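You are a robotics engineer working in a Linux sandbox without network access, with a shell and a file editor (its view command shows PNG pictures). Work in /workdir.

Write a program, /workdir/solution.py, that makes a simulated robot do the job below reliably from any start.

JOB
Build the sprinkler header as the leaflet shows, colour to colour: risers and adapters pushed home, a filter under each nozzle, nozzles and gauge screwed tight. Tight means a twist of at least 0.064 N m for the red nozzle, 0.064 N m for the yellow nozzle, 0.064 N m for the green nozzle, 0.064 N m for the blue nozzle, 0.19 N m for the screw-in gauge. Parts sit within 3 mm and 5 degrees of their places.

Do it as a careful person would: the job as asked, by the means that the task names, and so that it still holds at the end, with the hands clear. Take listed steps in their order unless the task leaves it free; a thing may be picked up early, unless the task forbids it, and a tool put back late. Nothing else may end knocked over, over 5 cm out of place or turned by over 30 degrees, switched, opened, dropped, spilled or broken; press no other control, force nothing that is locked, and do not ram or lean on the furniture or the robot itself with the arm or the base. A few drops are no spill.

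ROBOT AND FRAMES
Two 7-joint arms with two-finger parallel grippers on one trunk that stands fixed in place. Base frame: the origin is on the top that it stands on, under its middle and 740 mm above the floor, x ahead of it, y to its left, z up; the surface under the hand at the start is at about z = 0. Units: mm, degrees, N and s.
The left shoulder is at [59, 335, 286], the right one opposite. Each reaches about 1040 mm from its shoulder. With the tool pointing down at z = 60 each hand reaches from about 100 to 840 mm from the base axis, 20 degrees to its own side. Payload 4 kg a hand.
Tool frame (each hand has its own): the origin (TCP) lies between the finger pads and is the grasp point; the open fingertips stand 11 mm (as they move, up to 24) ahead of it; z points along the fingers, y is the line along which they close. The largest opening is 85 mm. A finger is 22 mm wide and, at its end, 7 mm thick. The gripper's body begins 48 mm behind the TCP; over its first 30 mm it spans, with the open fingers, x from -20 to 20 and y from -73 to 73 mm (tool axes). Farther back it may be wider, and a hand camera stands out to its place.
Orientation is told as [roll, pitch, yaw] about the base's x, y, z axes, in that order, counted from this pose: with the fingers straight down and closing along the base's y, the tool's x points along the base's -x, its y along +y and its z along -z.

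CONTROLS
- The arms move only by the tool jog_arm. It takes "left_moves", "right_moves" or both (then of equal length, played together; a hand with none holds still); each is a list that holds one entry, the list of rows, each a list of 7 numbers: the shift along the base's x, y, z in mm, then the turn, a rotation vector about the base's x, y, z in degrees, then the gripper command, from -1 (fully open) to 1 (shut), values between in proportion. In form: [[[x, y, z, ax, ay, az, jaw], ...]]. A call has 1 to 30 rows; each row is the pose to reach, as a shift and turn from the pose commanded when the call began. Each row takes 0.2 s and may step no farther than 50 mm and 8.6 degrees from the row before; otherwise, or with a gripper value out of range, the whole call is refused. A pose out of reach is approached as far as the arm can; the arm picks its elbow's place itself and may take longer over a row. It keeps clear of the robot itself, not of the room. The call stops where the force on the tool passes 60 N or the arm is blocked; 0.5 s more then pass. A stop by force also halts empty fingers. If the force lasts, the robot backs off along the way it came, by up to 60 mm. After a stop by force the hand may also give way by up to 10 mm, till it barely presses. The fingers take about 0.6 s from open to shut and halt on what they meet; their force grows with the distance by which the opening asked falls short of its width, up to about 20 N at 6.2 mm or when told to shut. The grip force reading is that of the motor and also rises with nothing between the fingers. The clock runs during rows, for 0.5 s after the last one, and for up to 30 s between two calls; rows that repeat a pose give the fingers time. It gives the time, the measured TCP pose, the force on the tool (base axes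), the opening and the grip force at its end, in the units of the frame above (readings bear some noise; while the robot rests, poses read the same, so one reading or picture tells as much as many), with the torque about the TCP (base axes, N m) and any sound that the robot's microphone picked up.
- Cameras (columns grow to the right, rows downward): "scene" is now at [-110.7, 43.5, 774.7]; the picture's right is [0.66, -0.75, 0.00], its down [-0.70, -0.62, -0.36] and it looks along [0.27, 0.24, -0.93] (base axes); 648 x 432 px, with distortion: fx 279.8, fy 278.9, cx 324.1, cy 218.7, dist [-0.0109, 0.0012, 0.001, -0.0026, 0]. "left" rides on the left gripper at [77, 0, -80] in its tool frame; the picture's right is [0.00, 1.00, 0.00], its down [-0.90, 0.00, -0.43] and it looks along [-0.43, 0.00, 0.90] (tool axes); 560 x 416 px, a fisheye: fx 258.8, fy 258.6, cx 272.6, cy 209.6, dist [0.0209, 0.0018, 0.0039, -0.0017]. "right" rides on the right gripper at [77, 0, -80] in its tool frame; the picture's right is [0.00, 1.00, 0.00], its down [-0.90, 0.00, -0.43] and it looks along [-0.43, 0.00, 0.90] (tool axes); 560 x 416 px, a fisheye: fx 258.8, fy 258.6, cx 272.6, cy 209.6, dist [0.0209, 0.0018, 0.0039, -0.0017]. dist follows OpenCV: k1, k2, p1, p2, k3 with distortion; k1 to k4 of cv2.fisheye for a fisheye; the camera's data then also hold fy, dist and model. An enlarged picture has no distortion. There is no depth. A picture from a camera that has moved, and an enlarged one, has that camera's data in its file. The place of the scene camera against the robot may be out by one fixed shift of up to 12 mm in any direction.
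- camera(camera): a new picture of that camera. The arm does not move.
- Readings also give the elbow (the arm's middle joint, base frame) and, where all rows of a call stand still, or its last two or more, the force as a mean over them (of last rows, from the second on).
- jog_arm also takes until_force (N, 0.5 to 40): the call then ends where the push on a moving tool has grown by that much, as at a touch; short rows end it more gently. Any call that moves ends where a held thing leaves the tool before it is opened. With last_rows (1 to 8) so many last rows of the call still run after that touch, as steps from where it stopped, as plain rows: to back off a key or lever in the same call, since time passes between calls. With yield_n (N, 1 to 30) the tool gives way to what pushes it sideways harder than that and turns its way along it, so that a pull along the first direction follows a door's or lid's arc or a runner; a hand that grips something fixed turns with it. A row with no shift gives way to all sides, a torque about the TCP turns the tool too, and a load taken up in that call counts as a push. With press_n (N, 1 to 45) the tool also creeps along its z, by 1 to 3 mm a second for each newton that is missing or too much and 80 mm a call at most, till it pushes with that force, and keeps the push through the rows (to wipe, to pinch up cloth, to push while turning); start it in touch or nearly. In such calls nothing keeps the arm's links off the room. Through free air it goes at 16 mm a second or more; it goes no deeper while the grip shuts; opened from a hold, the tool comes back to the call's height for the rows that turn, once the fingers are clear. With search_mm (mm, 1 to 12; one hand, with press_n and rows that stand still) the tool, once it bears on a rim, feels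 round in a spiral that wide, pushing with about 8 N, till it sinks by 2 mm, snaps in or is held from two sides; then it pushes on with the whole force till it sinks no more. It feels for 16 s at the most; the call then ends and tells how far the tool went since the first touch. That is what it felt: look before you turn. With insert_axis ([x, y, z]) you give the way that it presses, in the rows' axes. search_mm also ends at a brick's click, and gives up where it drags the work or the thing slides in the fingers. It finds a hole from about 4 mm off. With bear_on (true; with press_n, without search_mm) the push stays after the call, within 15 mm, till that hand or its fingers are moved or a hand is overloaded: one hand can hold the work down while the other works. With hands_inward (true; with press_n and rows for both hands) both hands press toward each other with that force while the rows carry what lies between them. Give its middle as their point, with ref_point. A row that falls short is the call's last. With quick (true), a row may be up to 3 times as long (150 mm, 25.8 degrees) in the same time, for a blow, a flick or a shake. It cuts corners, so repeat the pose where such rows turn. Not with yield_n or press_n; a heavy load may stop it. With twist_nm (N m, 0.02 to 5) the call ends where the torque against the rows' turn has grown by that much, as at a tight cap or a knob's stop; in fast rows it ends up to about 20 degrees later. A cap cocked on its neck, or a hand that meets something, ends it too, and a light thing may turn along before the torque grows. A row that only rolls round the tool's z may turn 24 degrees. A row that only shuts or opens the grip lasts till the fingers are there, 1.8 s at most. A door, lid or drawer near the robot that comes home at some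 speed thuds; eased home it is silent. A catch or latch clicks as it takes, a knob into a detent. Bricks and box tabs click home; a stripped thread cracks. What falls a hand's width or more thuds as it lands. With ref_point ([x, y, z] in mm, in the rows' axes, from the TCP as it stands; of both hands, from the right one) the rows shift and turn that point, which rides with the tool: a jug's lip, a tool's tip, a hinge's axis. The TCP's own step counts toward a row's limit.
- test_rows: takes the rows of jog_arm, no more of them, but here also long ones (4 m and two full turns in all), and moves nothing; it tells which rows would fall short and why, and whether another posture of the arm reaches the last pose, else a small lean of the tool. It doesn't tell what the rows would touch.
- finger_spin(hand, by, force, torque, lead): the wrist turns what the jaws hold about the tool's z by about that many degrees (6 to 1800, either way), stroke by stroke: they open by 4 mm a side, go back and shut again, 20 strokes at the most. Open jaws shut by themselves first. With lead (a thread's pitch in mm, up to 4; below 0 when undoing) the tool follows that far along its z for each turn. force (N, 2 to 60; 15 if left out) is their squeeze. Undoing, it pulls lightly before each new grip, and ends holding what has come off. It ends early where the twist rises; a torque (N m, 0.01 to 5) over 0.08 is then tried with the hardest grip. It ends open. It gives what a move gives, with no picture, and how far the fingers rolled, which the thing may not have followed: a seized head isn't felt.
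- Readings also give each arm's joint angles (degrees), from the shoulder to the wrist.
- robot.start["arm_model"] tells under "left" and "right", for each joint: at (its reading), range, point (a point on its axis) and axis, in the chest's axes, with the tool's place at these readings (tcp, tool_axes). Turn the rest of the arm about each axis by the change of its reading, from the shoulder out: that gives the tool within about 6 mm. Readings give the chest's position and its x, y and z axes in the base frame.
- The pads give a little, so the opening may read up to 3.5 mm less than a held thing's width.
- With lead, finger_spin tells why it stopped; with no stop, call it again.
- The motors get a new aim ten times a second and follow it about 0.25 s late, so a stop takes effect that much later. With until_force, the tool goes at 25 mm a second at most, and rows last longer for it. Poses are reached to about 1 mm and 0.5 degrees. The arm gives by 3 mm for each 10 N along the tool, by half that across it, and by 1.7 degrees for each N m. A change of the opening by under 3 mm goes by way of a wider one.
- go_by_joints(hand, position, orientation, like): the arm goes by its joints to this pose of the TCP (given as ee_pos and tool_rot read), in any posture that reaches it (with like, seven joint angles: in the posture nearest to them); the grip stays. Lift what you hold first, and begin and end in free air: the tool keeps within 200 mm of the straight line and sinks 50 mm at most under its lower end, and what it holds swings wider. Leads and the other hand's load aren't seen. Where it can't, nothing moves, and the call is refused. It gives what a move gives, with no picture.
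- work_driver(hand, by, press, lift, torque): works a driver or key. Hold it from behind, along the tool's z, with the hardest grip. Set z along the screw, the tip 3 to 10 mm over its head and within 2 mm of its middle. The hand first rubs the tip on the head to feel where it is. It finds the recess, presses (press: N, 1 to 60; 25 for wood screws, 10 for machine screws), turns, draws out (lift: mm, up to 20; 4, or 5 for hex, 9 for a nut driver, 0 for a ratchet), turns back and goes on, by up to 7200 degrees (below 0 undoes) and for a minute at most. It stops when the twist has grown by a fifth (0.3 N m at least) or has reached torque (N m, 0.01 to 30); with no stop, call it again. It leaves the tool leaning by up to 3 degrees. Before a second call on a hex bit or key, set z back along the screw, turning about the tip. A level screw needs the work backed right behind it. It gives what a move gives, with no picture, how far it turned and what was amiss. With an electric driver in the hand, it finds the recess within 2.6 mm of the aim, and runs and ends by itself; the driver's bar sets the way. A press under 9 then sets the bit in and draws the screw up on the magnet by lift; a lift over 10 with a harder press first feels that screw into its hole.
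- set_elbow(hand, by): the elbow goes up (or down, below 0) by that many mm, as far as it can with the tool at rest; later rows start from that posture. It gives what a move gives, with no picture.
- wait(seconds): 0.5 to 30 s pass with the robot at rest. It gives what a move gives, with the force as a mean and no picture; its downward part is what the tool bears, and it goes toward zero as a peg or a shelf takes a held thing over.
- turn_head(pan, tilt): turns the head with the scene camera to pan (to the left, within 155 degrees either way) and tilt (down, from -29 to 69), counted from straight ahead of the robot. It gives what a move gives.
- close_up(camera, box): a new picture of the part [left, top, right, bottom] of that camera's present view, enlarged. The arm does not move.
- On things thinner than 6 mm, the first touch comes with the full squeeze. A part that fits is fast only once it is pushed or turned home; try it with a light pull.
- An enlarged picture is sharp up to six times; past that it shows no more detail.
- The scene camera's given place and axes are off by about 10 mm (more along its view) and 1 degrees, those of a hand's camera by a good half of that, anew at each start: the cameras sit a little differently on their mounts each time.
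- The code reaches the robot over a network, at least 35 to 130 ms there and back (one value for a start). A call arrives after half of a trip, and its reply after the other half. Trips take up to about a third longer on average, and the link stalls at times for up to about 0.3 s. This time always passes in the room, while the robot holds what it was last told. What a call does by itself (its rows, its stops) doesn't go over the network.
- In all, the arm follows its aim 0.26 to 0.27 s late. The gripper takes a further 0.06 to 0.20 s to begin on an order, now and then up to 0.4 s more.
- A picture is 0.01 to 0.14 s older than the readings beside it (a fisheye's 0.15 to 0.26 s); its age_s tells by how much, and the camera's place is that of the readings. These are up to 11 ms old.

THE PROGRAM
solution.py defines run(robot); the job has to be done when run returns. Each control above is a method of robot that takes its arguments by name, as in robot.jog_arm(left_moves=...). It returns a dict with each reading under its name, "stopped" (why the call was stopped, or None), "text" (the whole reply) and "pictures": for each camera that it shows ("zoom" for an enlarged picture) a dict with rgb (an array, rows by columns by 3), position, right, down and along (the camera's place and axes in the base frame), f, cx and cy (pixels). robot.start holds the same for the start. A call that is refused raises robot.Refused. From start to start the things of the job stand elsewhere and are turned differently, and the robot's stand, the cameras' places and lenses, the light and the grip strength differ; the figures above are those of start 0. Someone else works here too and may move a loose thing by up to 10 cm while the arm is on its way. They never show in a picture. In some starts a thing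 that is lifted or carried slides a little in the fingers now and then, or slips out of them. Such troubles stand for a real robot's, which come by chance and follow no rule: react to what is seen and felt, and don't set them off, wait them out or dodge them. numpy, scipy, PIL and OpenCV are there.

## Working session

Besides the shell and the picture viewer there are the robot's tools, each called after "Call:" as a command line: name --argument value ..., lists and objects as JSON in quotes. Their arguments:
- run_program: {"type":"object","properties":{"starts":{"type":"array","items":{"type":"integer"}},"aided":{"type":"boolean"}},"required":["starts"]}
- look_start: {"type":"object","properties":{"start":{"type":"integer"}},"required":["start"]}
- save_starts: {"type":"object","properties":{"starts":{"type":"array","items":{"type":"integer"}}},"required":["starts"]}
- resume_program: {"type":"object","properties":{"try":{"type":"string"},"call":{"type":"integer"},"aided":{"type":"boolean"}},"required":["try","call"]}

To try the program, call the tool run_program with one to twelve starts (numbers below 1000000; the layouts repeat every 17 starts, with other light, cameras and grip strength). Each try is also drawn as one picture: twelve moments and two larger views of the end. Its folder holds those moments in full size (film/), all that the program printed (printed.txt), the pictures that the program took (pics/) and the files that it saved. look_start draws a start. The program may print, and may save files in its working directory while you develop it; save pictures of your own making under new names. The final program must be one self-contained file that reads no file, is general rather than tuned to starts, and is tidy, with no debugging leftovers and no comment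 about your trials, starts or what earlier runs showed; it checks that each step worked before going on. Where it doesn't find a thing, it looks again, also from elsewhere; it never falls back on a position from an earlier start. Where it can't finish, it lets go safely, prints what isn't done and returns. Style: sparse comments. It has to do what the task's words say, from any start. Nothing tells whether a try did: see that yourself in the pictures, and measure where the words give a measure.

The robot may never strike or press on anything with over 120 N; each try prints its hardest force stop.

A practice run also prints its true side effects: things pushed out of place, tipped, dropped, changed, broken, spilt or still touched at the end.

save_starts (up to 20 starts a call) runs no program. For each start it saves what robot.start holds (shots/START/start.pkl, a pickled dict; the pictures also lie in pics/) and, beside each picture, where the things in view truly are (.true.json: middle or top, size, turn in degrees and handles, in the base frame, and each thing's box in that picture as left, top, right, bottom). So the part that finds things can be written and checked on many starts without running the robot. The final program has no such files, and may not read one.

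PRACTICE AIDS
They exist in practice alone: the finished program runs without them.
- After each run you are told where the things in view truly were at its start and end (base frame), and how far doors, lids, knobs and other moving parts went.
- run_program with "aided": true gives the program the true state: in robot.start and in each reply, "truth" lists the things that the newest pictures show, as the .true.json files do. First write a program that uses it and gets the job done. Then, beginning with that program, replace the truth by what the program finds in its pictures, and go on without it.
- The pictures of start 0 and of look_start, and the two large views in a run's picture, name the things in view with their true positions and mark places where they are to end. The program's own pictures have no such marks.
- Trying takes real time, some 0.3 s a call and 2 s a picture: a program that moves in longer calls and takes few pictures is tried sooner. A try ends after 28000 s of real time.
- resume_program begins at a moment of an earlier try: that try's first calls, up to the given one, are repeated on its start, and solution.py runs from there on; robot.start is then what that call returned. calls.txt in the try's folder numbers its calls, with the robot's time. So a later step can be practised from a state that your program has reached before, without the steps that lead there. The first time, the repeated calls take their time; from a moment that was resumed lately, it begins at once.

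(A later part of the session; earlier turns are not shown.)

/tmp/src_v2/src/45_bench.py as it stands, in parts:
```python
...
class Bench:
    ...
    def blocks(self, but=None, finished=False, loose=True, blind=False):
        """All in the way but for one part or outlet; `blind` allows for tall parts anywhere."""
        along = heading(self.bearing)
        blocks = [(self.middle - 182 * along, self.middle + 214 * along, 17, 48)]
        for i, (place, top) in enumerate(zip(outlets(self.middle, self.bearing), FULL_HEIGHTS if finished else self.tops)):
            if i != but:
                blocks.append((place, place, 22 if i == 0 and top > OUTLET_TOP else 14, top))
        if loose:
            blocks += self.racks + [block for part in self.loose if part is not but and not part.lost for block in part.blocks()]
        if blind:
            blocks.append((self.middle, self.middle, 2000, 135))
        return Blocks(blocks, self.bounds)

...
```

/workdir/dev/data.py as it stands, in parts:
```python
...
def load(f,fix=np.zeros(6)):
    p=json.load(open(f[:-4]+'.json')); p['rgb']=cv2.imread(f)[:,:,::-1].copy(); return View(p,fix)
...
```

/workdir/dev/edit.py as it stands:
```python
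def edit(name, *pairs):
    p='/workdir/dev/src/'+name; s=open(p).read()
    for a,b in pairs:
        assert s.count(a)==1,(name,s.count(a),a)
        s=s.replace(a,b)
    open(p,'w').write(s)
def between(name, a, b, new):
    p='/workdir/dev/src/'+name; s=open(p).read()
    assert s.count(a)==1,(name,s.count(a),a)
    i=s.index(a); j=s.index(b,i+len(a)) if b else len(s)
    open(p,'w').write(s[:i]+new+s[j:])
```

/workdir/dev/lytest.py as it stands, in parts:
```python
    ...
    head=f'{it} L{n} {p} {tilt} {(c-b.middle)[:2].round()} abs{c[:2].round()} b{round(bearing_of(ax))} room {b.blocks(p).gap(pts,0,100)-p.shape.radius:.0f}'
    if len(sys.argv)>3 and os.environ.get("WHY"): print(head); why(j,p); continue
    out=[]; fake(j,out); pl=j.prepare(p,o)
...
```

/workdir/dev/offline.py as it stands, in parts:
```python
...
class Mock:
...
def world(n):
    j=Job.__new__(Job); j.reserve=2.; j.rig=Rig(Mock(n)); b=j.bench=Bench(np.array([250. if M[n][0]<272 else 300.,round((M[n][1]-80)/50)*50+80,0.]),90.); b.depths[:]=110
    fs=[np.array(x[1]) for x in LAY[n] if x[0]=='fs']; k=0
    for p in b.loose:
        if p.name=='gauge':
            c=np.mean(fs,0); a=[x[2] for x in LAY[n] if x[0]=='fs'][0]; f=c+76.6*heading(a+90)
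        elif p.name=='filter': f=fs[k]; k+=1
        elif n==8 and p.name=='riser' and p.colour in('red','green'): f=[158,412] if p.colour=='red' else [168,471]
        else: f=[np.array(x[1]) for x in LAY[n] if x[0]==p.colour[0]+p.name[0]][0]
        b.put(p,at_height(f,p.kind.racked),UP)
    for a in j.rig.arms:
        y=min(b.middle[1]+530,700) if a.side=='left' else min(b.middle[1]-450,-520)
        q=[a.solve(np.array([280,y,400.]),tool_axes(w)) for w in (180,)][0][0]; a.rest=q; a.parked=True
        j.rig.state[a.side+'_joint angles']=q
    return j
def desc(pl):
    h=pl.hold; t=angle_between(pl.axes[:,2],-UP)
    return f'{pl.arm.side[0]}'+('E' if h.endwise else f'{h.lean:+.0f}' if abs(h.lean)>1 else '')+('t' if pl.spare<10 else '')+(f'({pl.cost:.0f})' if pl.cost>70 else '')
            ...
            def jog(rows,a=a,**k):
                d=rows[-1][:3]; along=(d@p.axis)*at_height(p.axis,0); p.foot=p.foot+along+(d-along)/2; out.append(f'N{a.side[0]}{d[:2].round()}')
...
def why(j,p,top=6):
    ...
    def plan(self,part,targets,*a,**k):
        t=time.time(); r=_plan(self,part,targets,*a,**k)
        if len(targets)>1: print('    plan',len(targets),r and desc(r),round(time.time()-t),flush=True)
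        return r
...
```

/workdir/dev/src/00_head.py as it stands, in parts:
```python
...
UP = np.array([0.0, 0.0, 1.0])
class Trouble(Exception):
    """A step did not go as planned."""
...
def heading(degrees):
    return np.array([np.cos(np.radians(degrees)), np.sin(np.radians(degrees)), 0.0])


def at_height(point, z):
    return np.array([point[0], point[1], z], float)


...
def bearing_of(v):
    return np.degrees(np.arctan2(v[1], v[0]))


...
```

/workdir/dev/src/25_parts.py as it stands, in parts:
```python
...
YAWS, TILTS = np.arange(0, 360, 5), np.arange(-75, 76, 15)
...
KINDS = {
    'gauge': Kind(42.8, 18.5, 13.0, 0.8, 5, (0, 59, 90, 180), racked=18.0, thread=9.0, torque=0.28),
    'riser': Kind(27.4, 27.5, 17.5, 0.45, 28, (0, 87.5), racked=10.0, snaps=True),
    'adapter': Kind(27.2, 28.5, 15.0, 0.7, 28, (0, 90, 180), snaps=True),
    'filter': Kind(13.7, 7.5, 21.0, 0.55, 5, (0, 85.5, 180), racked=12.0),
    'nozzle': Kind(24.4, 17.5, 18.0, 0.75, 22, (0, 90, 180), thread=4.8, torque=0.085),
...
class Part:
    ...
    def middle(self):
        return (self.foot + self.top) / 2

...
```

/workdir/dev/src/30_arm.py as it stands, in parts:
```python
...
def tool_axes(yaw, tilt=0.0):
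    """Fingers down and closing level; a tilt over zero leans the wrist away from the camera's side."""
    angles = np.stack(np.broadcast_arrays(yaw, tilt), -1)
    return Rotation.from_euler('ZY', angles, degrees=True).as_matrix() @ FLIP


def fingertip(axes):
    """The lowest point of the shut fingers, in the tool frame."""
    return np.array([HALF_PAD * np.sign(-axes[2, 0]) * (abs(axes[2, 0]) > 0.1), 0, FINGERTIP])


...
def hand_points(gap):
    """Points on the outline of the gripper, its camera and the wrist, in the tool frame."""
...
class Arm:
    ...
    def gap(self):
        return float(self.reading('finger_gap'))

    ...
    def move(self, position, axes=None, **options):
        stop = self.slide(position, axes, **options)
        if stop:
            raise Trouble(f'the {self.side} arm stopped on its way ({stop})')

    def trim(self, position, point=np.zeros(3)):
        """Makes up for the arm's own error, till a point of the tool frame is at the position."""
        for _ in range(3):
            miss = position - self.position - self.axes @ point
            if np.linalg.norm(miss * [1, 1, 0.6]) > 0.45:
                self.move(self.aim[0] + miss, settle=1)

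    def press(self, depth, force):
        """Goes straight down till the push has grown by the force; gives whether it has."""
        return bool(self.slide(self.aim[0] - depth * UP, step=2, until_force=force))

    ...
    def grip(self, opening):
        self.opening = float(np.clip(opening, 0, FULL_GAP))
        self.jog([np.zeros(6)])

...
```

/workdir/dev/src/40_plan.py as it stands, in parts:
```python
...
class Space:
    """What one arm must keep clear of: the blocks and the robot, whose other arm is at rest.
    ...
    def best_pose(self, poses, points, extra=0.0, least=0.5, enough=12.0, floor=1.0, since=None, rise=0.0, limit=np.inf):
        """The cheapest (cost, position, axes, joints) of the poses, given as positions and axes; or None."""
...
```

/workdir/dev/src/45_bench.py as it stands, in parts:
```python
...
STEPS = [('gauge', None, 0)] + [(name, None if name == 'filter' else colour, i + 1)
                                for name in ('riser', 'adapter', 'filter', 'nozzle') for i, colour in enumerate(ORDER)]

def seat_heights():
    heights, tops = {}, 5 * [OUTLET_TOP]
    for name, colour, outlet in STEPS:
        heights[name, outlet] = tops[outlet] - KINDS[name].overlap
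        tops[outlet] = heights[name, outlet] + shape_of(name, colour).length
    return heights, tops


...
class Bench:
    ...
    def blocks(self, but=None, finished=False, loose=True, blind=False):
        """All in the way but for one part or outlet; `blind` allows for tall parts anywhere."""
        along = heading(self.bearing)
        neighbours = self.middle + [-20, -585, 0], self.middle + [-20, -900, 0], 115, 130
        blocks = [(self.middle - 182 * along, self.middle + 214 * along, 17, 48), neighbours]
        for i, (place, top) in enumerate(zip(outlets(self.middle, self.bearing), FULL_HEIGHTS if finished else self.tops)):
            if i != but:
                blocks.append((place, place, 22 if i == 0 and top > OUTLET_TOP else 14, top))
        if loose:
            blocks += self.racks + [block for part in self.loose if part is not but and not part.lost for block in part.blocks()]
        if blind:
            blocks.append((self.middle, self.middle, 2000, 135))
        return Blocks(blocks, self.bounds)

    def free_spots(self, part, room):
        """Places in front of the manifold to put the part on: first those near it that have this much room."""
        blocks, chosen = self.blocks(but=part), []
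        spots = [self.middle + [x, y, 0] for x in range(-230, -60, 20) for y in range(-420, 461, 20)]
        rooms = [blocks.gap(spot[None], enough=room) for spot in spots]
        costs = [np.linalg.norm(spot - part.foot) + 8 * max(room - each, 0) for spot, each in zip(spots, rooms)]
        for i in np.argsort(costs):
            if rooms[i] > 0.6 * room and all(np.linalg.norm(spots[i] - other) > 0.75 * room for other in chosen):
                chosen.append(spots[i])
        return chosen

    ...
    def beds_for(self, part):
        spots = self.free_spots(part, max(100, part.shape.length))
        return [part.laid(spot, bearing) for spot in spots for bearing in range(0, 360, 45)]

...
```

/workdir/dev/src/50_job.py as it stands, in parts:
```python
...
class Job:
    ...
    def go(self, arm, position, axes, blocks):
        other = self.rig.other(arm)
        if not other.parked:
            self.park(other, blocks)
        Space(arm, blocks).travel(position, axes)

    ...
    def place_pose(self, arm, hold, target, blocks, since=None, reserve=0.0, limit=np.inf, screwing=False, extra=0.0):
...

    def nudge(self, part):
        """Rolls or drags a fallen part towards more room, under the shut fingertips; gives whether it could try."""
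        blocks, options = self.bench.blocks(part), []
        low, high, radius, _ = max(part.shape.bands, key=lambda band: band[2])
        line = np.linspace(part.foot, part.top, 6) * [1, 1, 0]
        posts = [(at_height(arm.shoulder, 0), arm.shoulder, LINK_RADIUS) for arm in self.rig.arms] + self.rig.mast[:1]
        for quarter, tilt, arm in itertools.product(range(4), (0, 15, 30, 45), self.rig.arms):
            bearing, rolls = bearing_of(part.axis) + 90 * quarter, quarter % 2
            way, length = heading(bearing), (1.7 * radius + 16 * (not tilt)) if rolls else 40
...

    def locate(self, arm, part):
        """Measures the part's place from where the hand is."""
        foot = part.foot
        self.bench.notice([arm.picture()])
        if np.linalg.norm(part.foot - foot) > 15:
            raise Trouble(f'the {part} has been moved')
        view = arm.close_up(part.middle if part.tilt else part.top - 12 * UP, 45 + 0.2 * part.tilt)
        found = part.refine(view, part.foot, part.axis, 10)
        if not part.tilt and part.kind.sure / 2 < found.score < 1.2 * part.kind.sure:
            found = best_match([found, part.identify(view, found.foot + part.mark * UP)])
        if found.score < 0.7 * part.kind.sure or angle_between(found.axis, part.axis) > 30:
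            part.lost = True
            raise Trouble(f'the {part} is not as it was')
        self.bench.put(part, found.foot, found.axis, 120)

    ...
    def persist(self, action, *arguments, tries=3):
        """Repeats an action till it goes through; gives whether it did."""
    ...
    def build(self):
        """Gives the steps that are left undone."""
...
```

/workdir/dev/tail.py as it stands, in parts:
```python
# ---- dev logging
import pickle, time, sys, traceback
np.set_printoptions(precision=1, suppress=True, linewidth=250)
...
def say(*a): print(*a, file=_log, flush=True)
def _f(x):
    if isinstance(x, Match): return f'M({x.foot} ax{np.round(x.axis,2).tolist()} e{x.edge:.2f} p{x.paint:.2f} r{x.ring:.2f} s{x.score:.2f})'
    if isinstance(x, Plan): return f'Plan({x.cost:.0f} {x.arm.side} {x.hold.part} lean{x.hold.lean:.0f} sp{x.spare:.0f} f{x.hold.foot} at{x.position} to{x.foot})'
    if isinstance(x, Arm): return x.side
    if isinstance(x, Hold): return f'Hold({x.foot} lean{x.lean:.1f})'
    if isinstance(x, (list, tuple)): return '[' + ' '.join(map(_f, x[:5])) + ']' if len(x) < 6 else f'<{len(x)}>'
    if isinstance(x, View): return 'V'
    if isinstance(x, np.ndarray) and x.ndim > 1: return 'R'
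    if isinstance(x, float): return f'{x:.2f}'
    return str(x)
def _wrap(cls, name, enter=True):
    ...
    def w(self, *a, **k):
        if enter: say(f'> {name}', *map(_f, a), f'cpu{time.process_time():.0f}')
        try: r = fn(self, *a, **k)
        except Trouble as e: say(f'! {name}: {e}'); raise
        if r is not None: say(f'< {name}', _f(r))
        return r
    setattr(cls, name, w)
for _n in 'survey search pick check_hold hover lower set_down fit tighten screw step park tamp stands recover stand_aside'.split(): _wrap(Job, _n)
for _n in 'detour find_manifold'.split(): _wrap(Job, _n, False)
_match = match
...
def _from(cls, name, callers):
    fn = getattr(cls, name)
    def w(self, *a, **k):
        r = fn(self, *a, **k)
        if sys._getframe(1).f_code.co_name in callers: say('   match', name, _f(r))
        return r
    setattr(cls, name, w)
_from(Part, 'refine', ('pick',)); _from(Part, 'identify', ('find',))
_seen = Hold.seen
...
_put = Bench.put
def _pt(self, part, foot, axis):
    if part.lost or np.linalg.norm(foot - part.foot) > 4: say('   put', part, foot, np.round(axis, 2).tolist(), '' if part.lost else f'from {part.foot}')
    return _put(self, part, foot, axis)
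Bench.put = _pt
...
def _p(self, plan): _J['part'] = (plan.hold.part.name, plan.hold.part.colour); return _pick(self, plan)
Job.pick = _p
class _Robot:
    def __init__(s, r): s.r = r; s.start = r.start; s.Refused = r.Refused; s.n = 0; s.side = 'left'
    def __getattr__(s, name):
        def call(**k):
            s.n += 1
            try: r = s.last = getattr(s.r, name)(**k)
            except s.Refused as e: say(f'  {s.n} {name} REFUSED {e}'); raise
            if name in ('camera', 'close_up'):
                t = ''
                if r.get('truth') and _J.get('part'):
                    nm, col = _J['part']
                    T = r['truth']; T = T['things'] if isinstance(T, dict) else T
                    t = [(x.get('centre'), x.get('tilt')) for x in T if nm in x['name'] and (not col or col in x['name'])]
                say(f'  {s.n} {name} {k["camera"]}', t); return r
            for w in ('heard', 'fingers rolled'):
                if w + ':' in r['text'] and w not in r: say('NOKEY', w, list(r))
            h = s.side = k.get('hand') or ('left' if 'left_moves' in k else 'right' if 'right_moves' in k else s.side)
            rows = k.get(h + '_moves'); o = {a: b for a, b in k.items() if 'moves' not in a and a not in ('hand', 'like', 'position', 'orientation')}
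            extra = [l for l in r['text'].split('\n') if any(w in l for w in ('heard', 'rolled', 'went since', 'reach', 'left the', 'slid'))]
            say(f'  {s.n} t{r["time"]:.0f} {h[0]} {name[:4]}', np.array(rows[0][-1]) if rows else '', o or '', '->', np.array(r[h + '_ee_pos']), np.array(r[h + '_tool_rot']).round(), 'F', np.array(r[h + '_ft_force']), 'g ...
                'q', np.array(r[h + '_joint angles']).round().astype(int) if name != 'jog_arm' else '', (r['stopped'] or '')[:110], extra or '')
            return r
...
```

View /tmp/m.png

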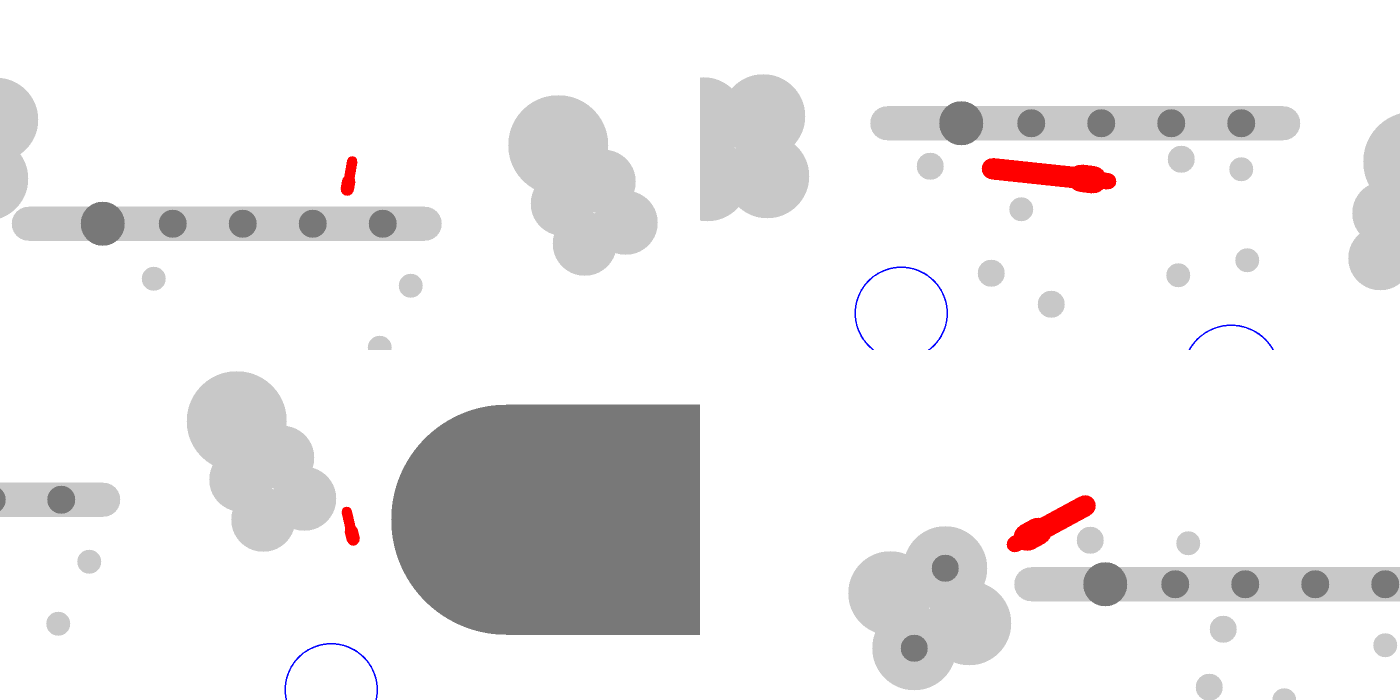

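```bash
cd /workdir; cat > /tmp/e3.py <<'E'
exec(open('/workdir/dev/edit.py').read())
edit('45_bench.py',
("""        neighbours = self.middle + [-20, -585, 0], self.middle + [-20, -900, 0], 115, 130
        blocks = [(self.middle - 182 * along, self.middle + 214 * along, 17, 48), neighbours]
""","""        blocks = [(self.middle - 182 * along, self.middle + 214 * along, 17, 48)]
        blocks += [(self.middle + [x, y, 0], self.middle + [x, -900, 0], *size) for x, y, *size in NEIGHBOURS]
"""),
("\n\ndef seat_heights","""# what is kept free for the job to the right: from where it begins, seen from the manifold; half width and height
NEIGHBOURS = ((-60, -510, 40, 50), (40, -590, 60, 130))


def seat_heights"""))
between('50_job.py',"    def nudge(self","    def locate(",'''    def shove_needed(self, part, way):
        """How far a fallen part is free to go this way, but no farther than it takes to grip it; and whether that does."""
        blocks, foot, free, enough = self.bench.blocks(part), part.foot, 0, False
        line = np.linspace(part.foot, part.top, 8) * [1, 1, 0]
        least = min(blocks.gap(line), part.shape.radius) - 1
        for distance in (12, 25, 40, 55, 70, 90):
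            if enough or blocks.gap(line + distance * way) < least:
                break
            free, part.foot = distance, foot + distance * way
            enough = self.plan(part, [(part.foot, part.axis)])
        part.foot = foot
        return free, bool(enough)

    def nudge(self, part):
        """Rolls or drags a fallen part out of a tight spot, under the shut fingertips; gives whether it could try."""
        blocks, options = self.bench.blocks(part), []
        low, high, radius, _ = max(part.shape.bands, key=lambda band: band[2])
        for quarter in range(4):
            bearing, rolls = bearing_of(part.axis) + 90 * quarter, quarter % 2
            way = heading(bearing)
            distance, enough = self.shove_needed(part, way)
            cost = 2 * distance * (1 + rolls) if enough else 500 + self.dice.uniform(0, 200)
            for tilt, arm in itertools.product((0, 15, -15, 30, -30, 45, -45) if distance else (), self.rig.arms):
                drag = way * (1.7 * radius + 16 * (not tilt) if rolls else distance)
                touch = part.foot + part.axis * (low + high) / 2 + radius * (UP - 0.4 * rolls * bool(tilt) * way)
                axes = tool_axes(bearing + np.array([0, 180]) if rolls else YAWS[::3], tilt)
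                positions = [touch - each @ fingertip(each) - 8 * rolls * (not tilt) * way for each in axes]
                for position, each in zip(positions, axes):
                    ends = [Space(arm, blocks, 0.0).best_pose((end[None], each[None]), hand_points(0), rise=70)
                            for end in (position, position + drag)]
                    if all(ends):
                        options.append((cost + 0.3 * abs(tilt) + max(end[0] for end in ends), arm, position, each, drag))
        if not options:
            return False
        _, arm, position, axes, drag = min(options, key=lambda option: option[0])
        arm.grip(0)
        self.go(arm, at_height(position, 100), axes, self.bench.blocks())
        part.lost = True
        arm.move(position + 8 * UP, step=10, until_force=5)
        arm.trim(position + 8 * UP)
        if arm.press(12, 1.5):
            arm.jog([np.r_[drag, 0, 0, 0] * min(p, 1) for p in np.arange(0, 1.2, 0.05)], press_n=3, insert_axis=[0, 0, -1])
        arm.move(at_height(arm.aim[0], 100), step=10)
        return True

''')
E
python3 /tmp/e3.py; sed -i 's/j.reserve=2.;/j.reserve=2.; j.dice=np.random.default_rng(0);/' dev/offline.py
(OMP_NUM_THREADS=1 timeout 550 python3 dev/lytest.py 1 30 7 8 9 4 1 14 15 16 17 18 19 20 21 22 23 24 25> /tmp/ly1.txt 2>&1 &) ; OMP_NUM_THREADS=1 timeout 550 python3 dev/lytest.py 2 30 11 15 16 19 20 21 22 23 24 25 26 27 28 29; cat /tmp/ly1.txt
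```

```text
1 L4 yellow nozzle 90 [-47.  -8.] abs[253. 322.] b-166 room 6  NONE 19s
11 L14 filter 85.5 [  94. -139.] abs[ 344. -359.] b97 room 27 Nl[-3. 25.] r+71(178)>S[ -90 -360] r 23s
15 L14 blue riser 87.5 [-48. 173.] abs[202. -47.] b-96 room 2 Nl[ 3. 25.] r-103(111)>L[-230   80] l-58(133)>S[-230   80] l-20(72) 23s
16 L8 gauge 59 [46. -5.] abs[296.  75.] b80 room 2 Nr[52. -9.] r+44(116)>S[-130  120] r 17s
19 L2 yellow riser 87.5 [ 59. 195.] abs[309. 275.] b119 room 6 Nr[20. 11.] Nr[ 12. -22.] Nr[34. 19.] r+88t(235)>S[-230   80] r+10(74) 46s
4 L2 yellow riser 87.5 [102. 116.] abs[352. 196.] b-80 room 8 Nl[-4. 25.] Nr[-2. 12.] Nr[  2. -12.] Nr[-2. 12.] Nr[  2. -12.] Nr[-2. 12.] NONE 109s
20 L2 red riser 87.5 [-56. 125.] abs[194. 205.] b-62 room 10 rE(153)>L[-150 -240] l+58(136)>S[-170 -240] l 21s
21 L2 filter 85.5 [-38. -84.] abs[212.  -4.] b-128 room 5 l-41t(238)>S[-170 -240] l 4s
22 L6 blue adapter 90 [-85. 190.] abs[165. 270.] b13 room 32 r+75(95)>L[-210   80] r-45(125)>S[-230   80] r+10(74) 16s
7 L1 filter 85.5 [  49. -107.] abs[299. -27.] b170 room 10  NONE 31s
23 L0 blue nozzle 90 [ -49. -174.] abs[251.  56.] b134 room 11 lE(137)>L[-230  460] l+60(119)>S[-230  460] l 24s
24 L7 gauge 59 [-79. -70.] abs[171. -90.] b30 room 3 l-44(125)>S[ -90 -200] l 5s
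25 L4 filter 85.5 [ -95. -240.] abs[205.  90.] b-173 room 13 rE(80)>L[-110 -200] l+56(155)>S[-170  340] l 10s
8 L10 blue riser 87.5 [-52.  51.] abs[198. 181.] b-96 room 12 Nr[-23.   3.] Nr[ 3. 25.] Nr[-10. -89.] Nr[-23.   3.] l+73(193)>S[-170 -200] l 53s
26 L14 blue adapter 90 [-72. 130.] abs[178. -90.] b-20 room 18 r+105(135)>L[-210 -380] r+45(124)>S[-150 -420] r 29s
9 L1 filter 85.5 [ -25. -429.] abs[ 225. -349.] b-167 room 5 l-86(111)>L[-170 -240] l+41(127)>S[-150 -280] l 11s
14 L0 filter 85.5 [-152. -216.] abs[148.  14.] b-7 room 35 r+41(125)>S[-170 -180] pan-54 r 3s
27 L2 gauge 59 [  67. -217.] abs[ 317. -137.] b151 room 3 Nr[26. 46.] l+44(101)>S[ -90 -220] r-10(84) 12s
15 L7 green riser 87.5 [-84. 221.] abs[166. 201.] b168 room 4 r+103(116)>L[-230  160] r-28(137)>S[-210  180] r+10 12s
16 L6 blue riser 87.5 [51. 94.] abs[301. 174.] b76 room 6 Nr[ 3. 12.] l+58(149)>S[-110 -120] l 12s
17 L13 blue nozzle 90 [ -24. -205.] abs[226. -75.] b158 room 1 lE(111)>L[-110 -240] l+60(130)>S[-150 -280] l 10s
28 L13 green nozzle 90 [ 53. -34.] abs[303.  96.] b80 room 21 Nr[13. 69.] lE(147)>L[-170 -220] l+60(135)>S[-150 -260] l 49s
29 L2 filter 85.5 [ -16. -234.] abs[ 234. -154.] b-53 room 0 Nl[-7. 10.] l+71(163)>S[-210 -220] l+10(85) 14s
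```

```bash
cd /workdir; cat > /tmp/pl.py <<'E'
import sys
SRC=open('/workdir/dev/lytest.py').read().replace('if len(sys.argv)>3 and os.environ.get("WHY"): print(head); why(j,p); continue','if 1: print(head); dbg(j,p,o); continue')
def dbg(j,p,o):
    if p.name=='riser': p.foot=p.foot+[-4,25,0]
    for q in range(4): print(q, heading(bearing_of(p.axis)+90*q), j.shove_needed(p,heading(bearing_of(p.axis)+90*q)))
    pl=j.plan(p,[(p.foot,p.axis)]); print(pl and desc(pl))
    why(j,p,3)
for a in (['1','14','1','4','7'],):
    sys.argv=['x']+a; exec(SRC)
E
OMP_NUM_THREADS=1 python3 /tmp/pl.py; cat /tmp/ly1.txt | tail -8
```

```text
1 L4 yellow nozzle 90 [-47.  -8.] abs[253. 322.] b-166 room 6
0 [-0.97 -0.24  0.  ] (40, True)
1 [ 0.24 -0.97  0.  ] (25, False)
2 [0.97 0.24 0.  ] (0, False)
3 [-0.24  0.97  0.  ] (90, False)
None
{'bench': 1164, 'floor': 2200, 'ik': 34} 34 ok 0
    r 75 4 14.0 tilt 15 bench -0.8 ik 39 robot 9 [ 79  62   0  58  17  55 105]
    r 75 4 7.0 tilt 15 bench -0.8 ik 39 robot 6 [ 79  62   0  58  17  55 105]
    r 75 10 14.0 tilt 15 bench 5.5 ik 40 robot 3 [ 80  62   0  59  17  55 105]
4 L2 yellow riser 87.5 [102. 116.] abs[352. 196.] b-80 room 8
0 [ 0.17 -0.99  0.  ] (70, False)
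1 [0.99 0.17 0.  ] (12, False)
2 [-0.17  0.99  0.  ] (12, True)
3 [-0.99 -0.17  0.  ] (25, False)
l-103(170)
{'bench': 164, 'floor': 344, 'ik': 18} 50 ok 4
    l -103 5 7.0 tilt 15 bench 3.3 ik 5 robot 121 [ -2  33   0 140 -71  16 -27]
    l 103 5 7.0 tilt 15 bench 3.2 ik 5 robot 121 [ -2  33   0 140 -71  16 153]
    l -103 5 14.0 tilt 15 bench 2.5 ik 5 robot 121 [ -2  33   0 140 -71  16 -27]
7 L1 filter 85.5 [  49. -107.] abs[299. -27.] b170 room 10
0 [-0.98  0.18  0.  ] (0, False)
1 [-0.18 -0.98  0.  ] (55, False)
2 [ 0.98 -0.18  0.  ] (55, False)
3 [0.18 0.98 0.  ] (90, False)
None
{'bench': 976, 'floor': 2112} 16 ok 0
    l -101 25 14.0 tilt 15 bench 0.4 ik 38 robot 90 [ 50  45   0  99 -13  48 -30]
    r -101 25 14.0 tilt 15 bench 0.4 ik 29 robot 90 [ 43  41   0 111 -19  39 -37]
    l -101 25 7.0 tilt 15 bench 0.4 ik 38 robot 90 [ 50  45   0  99 -13  48 -30]
```

```bash
cd /workdir; cat > /tmp/e3.py <<'E'
exec(open('/workdir/dev/edit.py').read())
edit('50_job.py',
("for distance in (12, 25, 40, 55, 70, 90):","for distance in (15, 28, 42, 56, 70, 90):"),
("free, part.foot = distance, foot + distance * way","free, part.foot = distance, foot + (distance - 6) * way"),
("""            for tilt, arm in itertools.product((0, 15, -15, 30, -30, 45, -45) if distance else (), self.rig.arms):
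                drag = way * (1.7 * radius + 16 * (not tilt) if rolls else distance)
""","""            for length, tilt, arm in itertools.product((distance, 15) if distance else (), TILTS[2:-2], self.rig.arms):
                drag = way * (min(2 * length, 1.7 * radius + 16 * (not tilt)) if rolls else length)
"""),
("options.append((cost + 0.3 * abs(tilt) + max(end[0] for end in ends), arm, position, each, drag))",
 "strain = max(end[0] for end in ends) + 0.3 * abs(tilt) + 2 * (distance - length)\n                        options.append((cost + strain, arm, position, each, drag))"))
E
python3 /tmp/e3.py
(OMP_NUM_THREADS=1 timeout 250 python3 dev/lytest.py 1 30 7 > /tmp/ly1.txt 2>&1 &) ; OMP_NUM_THREADS=1 timeout 250 python3 dev/lytest.py 1 30 1 4; cat /tmp/ly1.txt
```

```text
1 L4 yellow nozzle 90 [-47.  -8.] abs[253. 322.] b-166 room 6 Nr[-15.  -4.] Nr[-27.  -7.] rE(131)>L[-210 -180] r+60(162)>S[-190  240] l-10(82) 67s
4 L2 yellow riser 87.5 [102. 116.] abs[352. 196.] b-80 room 8 Nr[-7. 41.] Nr[  3. -15.] Nr[-3. 15.] Nr[  3. -15.] Nr[-3. 15.] Nr[  3. -15.] NONE 70s
7 L1 filter 85.5 [  49. -107.] abs[299. -27.] b170 room 10 Nl[15. -3.] Nr[15. -3.] lE(115)>L[-130 -260] l+56(147)>S[-150 -240] l 62s
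```

```bash
cd /workdir; cat > /tmp/pl.py <<'E'
import sys
SRC=open('/workdir/dev/lytest.py').read().replace('if len(sys.argv)>3 and os.environ.get("WHY"): print(head); why(j,p); continue','if 1: print(head); dbg(j,p,o); continue')
def dbg(j,p,o):
    f=p.foot
    for d in ([-7,41,0],[-4,26,0]):
        p.foot=f+d
        pl=j.plan(p,[(p.foot,p.axis)]); print(pl and desc(pl))
        beds=j.bench.beds_for(p); pl=j.plan(p,beds); print(len(beds),pl and desc(pl))
        why(j,p,3)
for a in (['1','14','4'],):
    sys.argv=['x']+a; exec(SRC)
E
OMP_NUM_THREADS=1 python3 /tmp/pl.py
```

```text
4 L2 yellow riser 87.5 [102. 116.] abs[352. 196.] b-80 room 8
l+103(155)
104 l-103(130)
{'bench': 128, 'floor': 344, 'ik': 28} 76 ok 8
    l 103 5 14.0 tilt 15 bench 5.5 ik 5 robot 118 [ -6  33   0 140 -69  16 154]
    l 103 5 7.0 tilt 15 bench 6.2 ik 5 robot 118 [ -6  33   0 140 -69  16 154]
    l -103 20 7.0 tilt 15 bench 3.6 ik 5 robot 120 [ -3  33   0 140 -71  16 -26]
l-103(170)
104 l-103(138)
{'bench': 164, 'floor': 344, 'ik': 18} 50 ok 4
    l -103 5 7.0 tilt 15 bench 3.3 ik 5 robot 121 [ -3  33   0 140 -71  16 -27]
    l 103 5 7.0 tilt 15 bench 3.2 ik 5 robot 121 [ -2  33   0 140 -71  16 153]
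    l -103 5 14.0 tilt 15 bench 2.5 ik 5 robot 121 [ -3  33   0 140 -71  16 -27]
```

```bash
cd /workdir; cat > /tmp/pl.py <<'E'
import sys
SRC=open('/workdir/dev/lytest.py').read().replace('if len(sys.argv)>3 and os.environ.get("WHY"): print(head); why(j,p); continue','if 1: print(head); dbg(j,p,o); continue')
def dbg(j,p,o):
    p.foot=f=p.foot+[-7,41,0]; ax=p.axis
    for t in j.bench.beds_for(p):
        p.foot,p.axis=t; pl=j.plan(p,[(at_height(p.middle,0),UP)],limit=250); m=p.middle.round(); p.foot,p.axis=f,ax
        if pl: q=j.plan(p,[t]); print(m,round(bearing_of(t[1])),desc(pl),q and desc(q))
for a in (['1','14','4'],):
    sys.argv=['x']+a; exec(SRC)
E
OMP_NUM_THREADS=1 python3 /tmp/pl.py | head -50
```

```text
4 L2 yellow riser 87.5 [102. 116.] abs[352. 196.] b-80 room 8
[ 20. 100.  13.] 45 r+58(155) None
[ 20. 100.  13.] 180 r-28(168) None
[  60. -180.   13.] 0 l-43(124) None
[  60. -180.   13.] 45 l-58(127) None
[ 20. 240.  13.] -45 r+58(181) None
[ 140. -140.   13.] 0 l+58(128) None
[ 140. -140.   13.] 45 l-58(142) None
[ 140. -140.   13.] -45 l+58(127) None
[  20. -100.   13.] 0 l-43(142) None
[  20. -100.   13.] -45 l+43(150) None
```

```bash
cd /workdir; python3 - <<'E'
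exec(open('/workdir/dev/edit.py').read())
edit('45_bench.py',("> 0.75 * room for","> 0.6 * room for"),("for bearing in range(0, 360, 45)]","for bearing in range(0, 360, 30)]"))
s=open('dev/tail.py').read()
s=s.replace("lean{x.hold.lean:.0f} sp{x.spare:.0f} f{x.hold.foot} at{x.position} to{x.foot})'","lean{x.hold.lean:.0f}{\"E\" * int(x.hold.endwise)} sp{x.spare:.0f} f{x.hold.foot} at{x.position} to{x.target[0]} ax{np.round(x.target[1], 2).tolist()})'")
s=s.replace("f'cpu{time.process_time():.0f}')","f'cpu{time.process_time():.0f} rss{resource.getrusage(0).ru_maxrss // 1024}')").replace("import pickle,","import resource, pickle,")
s=s.replace("'survey search pick check_hold hover lower set_down fit tighten screw step park tamp stands recover stand_aside'","'survey search pick check_hold hover lower set_down fit tighten screw step park tamp seen_on recover nudge straighten prepare locate abandon'")
s=s.replace("'detour find_manifold'","'shove_needed find_manifold'")
s=s.replace("_from(Part, 'refine', ('pick',)); _from(Part, 'identify', ('find',))","_from(Part, 'refine', ('locate',)); _from(Part, 'identify', ('find', 'locate'))")
s=s.replace("def _pt(self, part, foot, axis):","def _pt(self, part, foot, axis, *a):").replace("return _put(self, part, foot, axis)","return _put(self, part, foot, axis, *a)")
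s=s.replace("""Job.pick = _p
""","""Job.pick = _p
_search = Job.search
def _se(self, part): _J['part'] = (part.name, part.colour); return _search(self, part)
Job.search = _se
""")
s=s.replace("t = [(x.get('centre'), x.get('tilt')) for","t = [{k: v for k, v in x.items() if k in ('centre', 'tilt', 'turn', 'yaw')}.values() for").replace("""say(f'  {s.n} {name} {k["camera"]}', t)""","""say(f'  {s.n} {name} {k["camera"]}', [list(v) for v in t] or '')""")
s=s.replace("if name in ('camera', 'close_up'):","if name == 'turn_head': say(f'  {s.n} turn_head', k, r.get('stopped')); return r\n            if name in ('camera', 'close_up'):")
open('dev/tail.py','w').write(s)
open('dev/drops.py','w').write('''

# ---- dev: forced drops, no screwing
_rng = {}
_hover = Job.hover
def _hv(self, arm, target, entry=0.0, outlet=None):
    rng = _rng.setdefault('r', np.random.default_rng(int(abs(self.rig.robot.start['head pan, tilt'][0]) * 10) + SALT))
    part = arm.load.part
    if outlet is not None and not getattr(part, 'dropped', 0):
        part.dropped = 1
        if rng.random() < (0.8 if part.name == 'gauge' else 0.42):
            mode = rng.random()
            if mode < 0.45:
                arm.move(arm.aim[0] + rng.uniform(20, 130) * UP)
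            else:
                spot = at_height(part.foot + rng.uniform(0.15, 0.9) * (target[0] - part.foot) + rng.normal(0, 12, 3), 0)
                spot[2] = max(self.bench.tops) + rng.uniform(25, 70)
                pose = self.place_pose(arm, arm.load, (spot, UP), self.bench.blocks())
                if pose: self.go(arm, *pose[1:3], self.bench.blocks())
            say('#### DROP', part, arm.foot)
            arm.opening = arm.gap + 30
            arm.jog([np.r_[rng.normal(0, 3, 3), 0, 0, 0]] * 3)
            arm.grip(0)
            raise Trouble('forced drop')
    return _hover(self, arm, target, entry, outlet)
Job.hover = _hv
Job.screw = lambda *a: None
Job.straighten = lambda *a: None
def _ti(self, part, outlet): part.home = True
Job.tighten = _ti
def _build(self):
    bad = []
    if self.persist(self.survey):
        for step in STEPS:
            if not KINDS[step[0]].racked: self.persist(self.clear_way, *step, tries=4)
        for step in STEPS:
            if self.rig.state['time'] > TMAX: break
            if step[2] not in [b[2] for b in bad] and not self.persist(self.step, *step, tries=5):
                bad.append(step); say('#### FAILED', step)
                if not self.persist(self.empty_hands): self.persist(self.abandon)
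    self.persist(self.withdraw)
    return bad
Job.build = _build
SALT, TMAX = 0, 2000
''')
E
dev/build.sh dev/tail.py dev/drops.py
python3 - <<'E'
import json,glob
T=json.load(open(glob.glob('/workdir/shots/3/pics/000_scene.true.json')[0])); T=T['things'] if isinstance(T,dict) else T
print(T[0])
E
```

```text
{'name': 'filter screen', 'centre': [104.0, -22.0, 27.0], 'size': [14.0, 14.0, 30.0], 'yaw': -86.0, 'tilt': 0, 'foot_top_z': [12.0, 42.0], 'box': [420, 336, 426, 343]}
```

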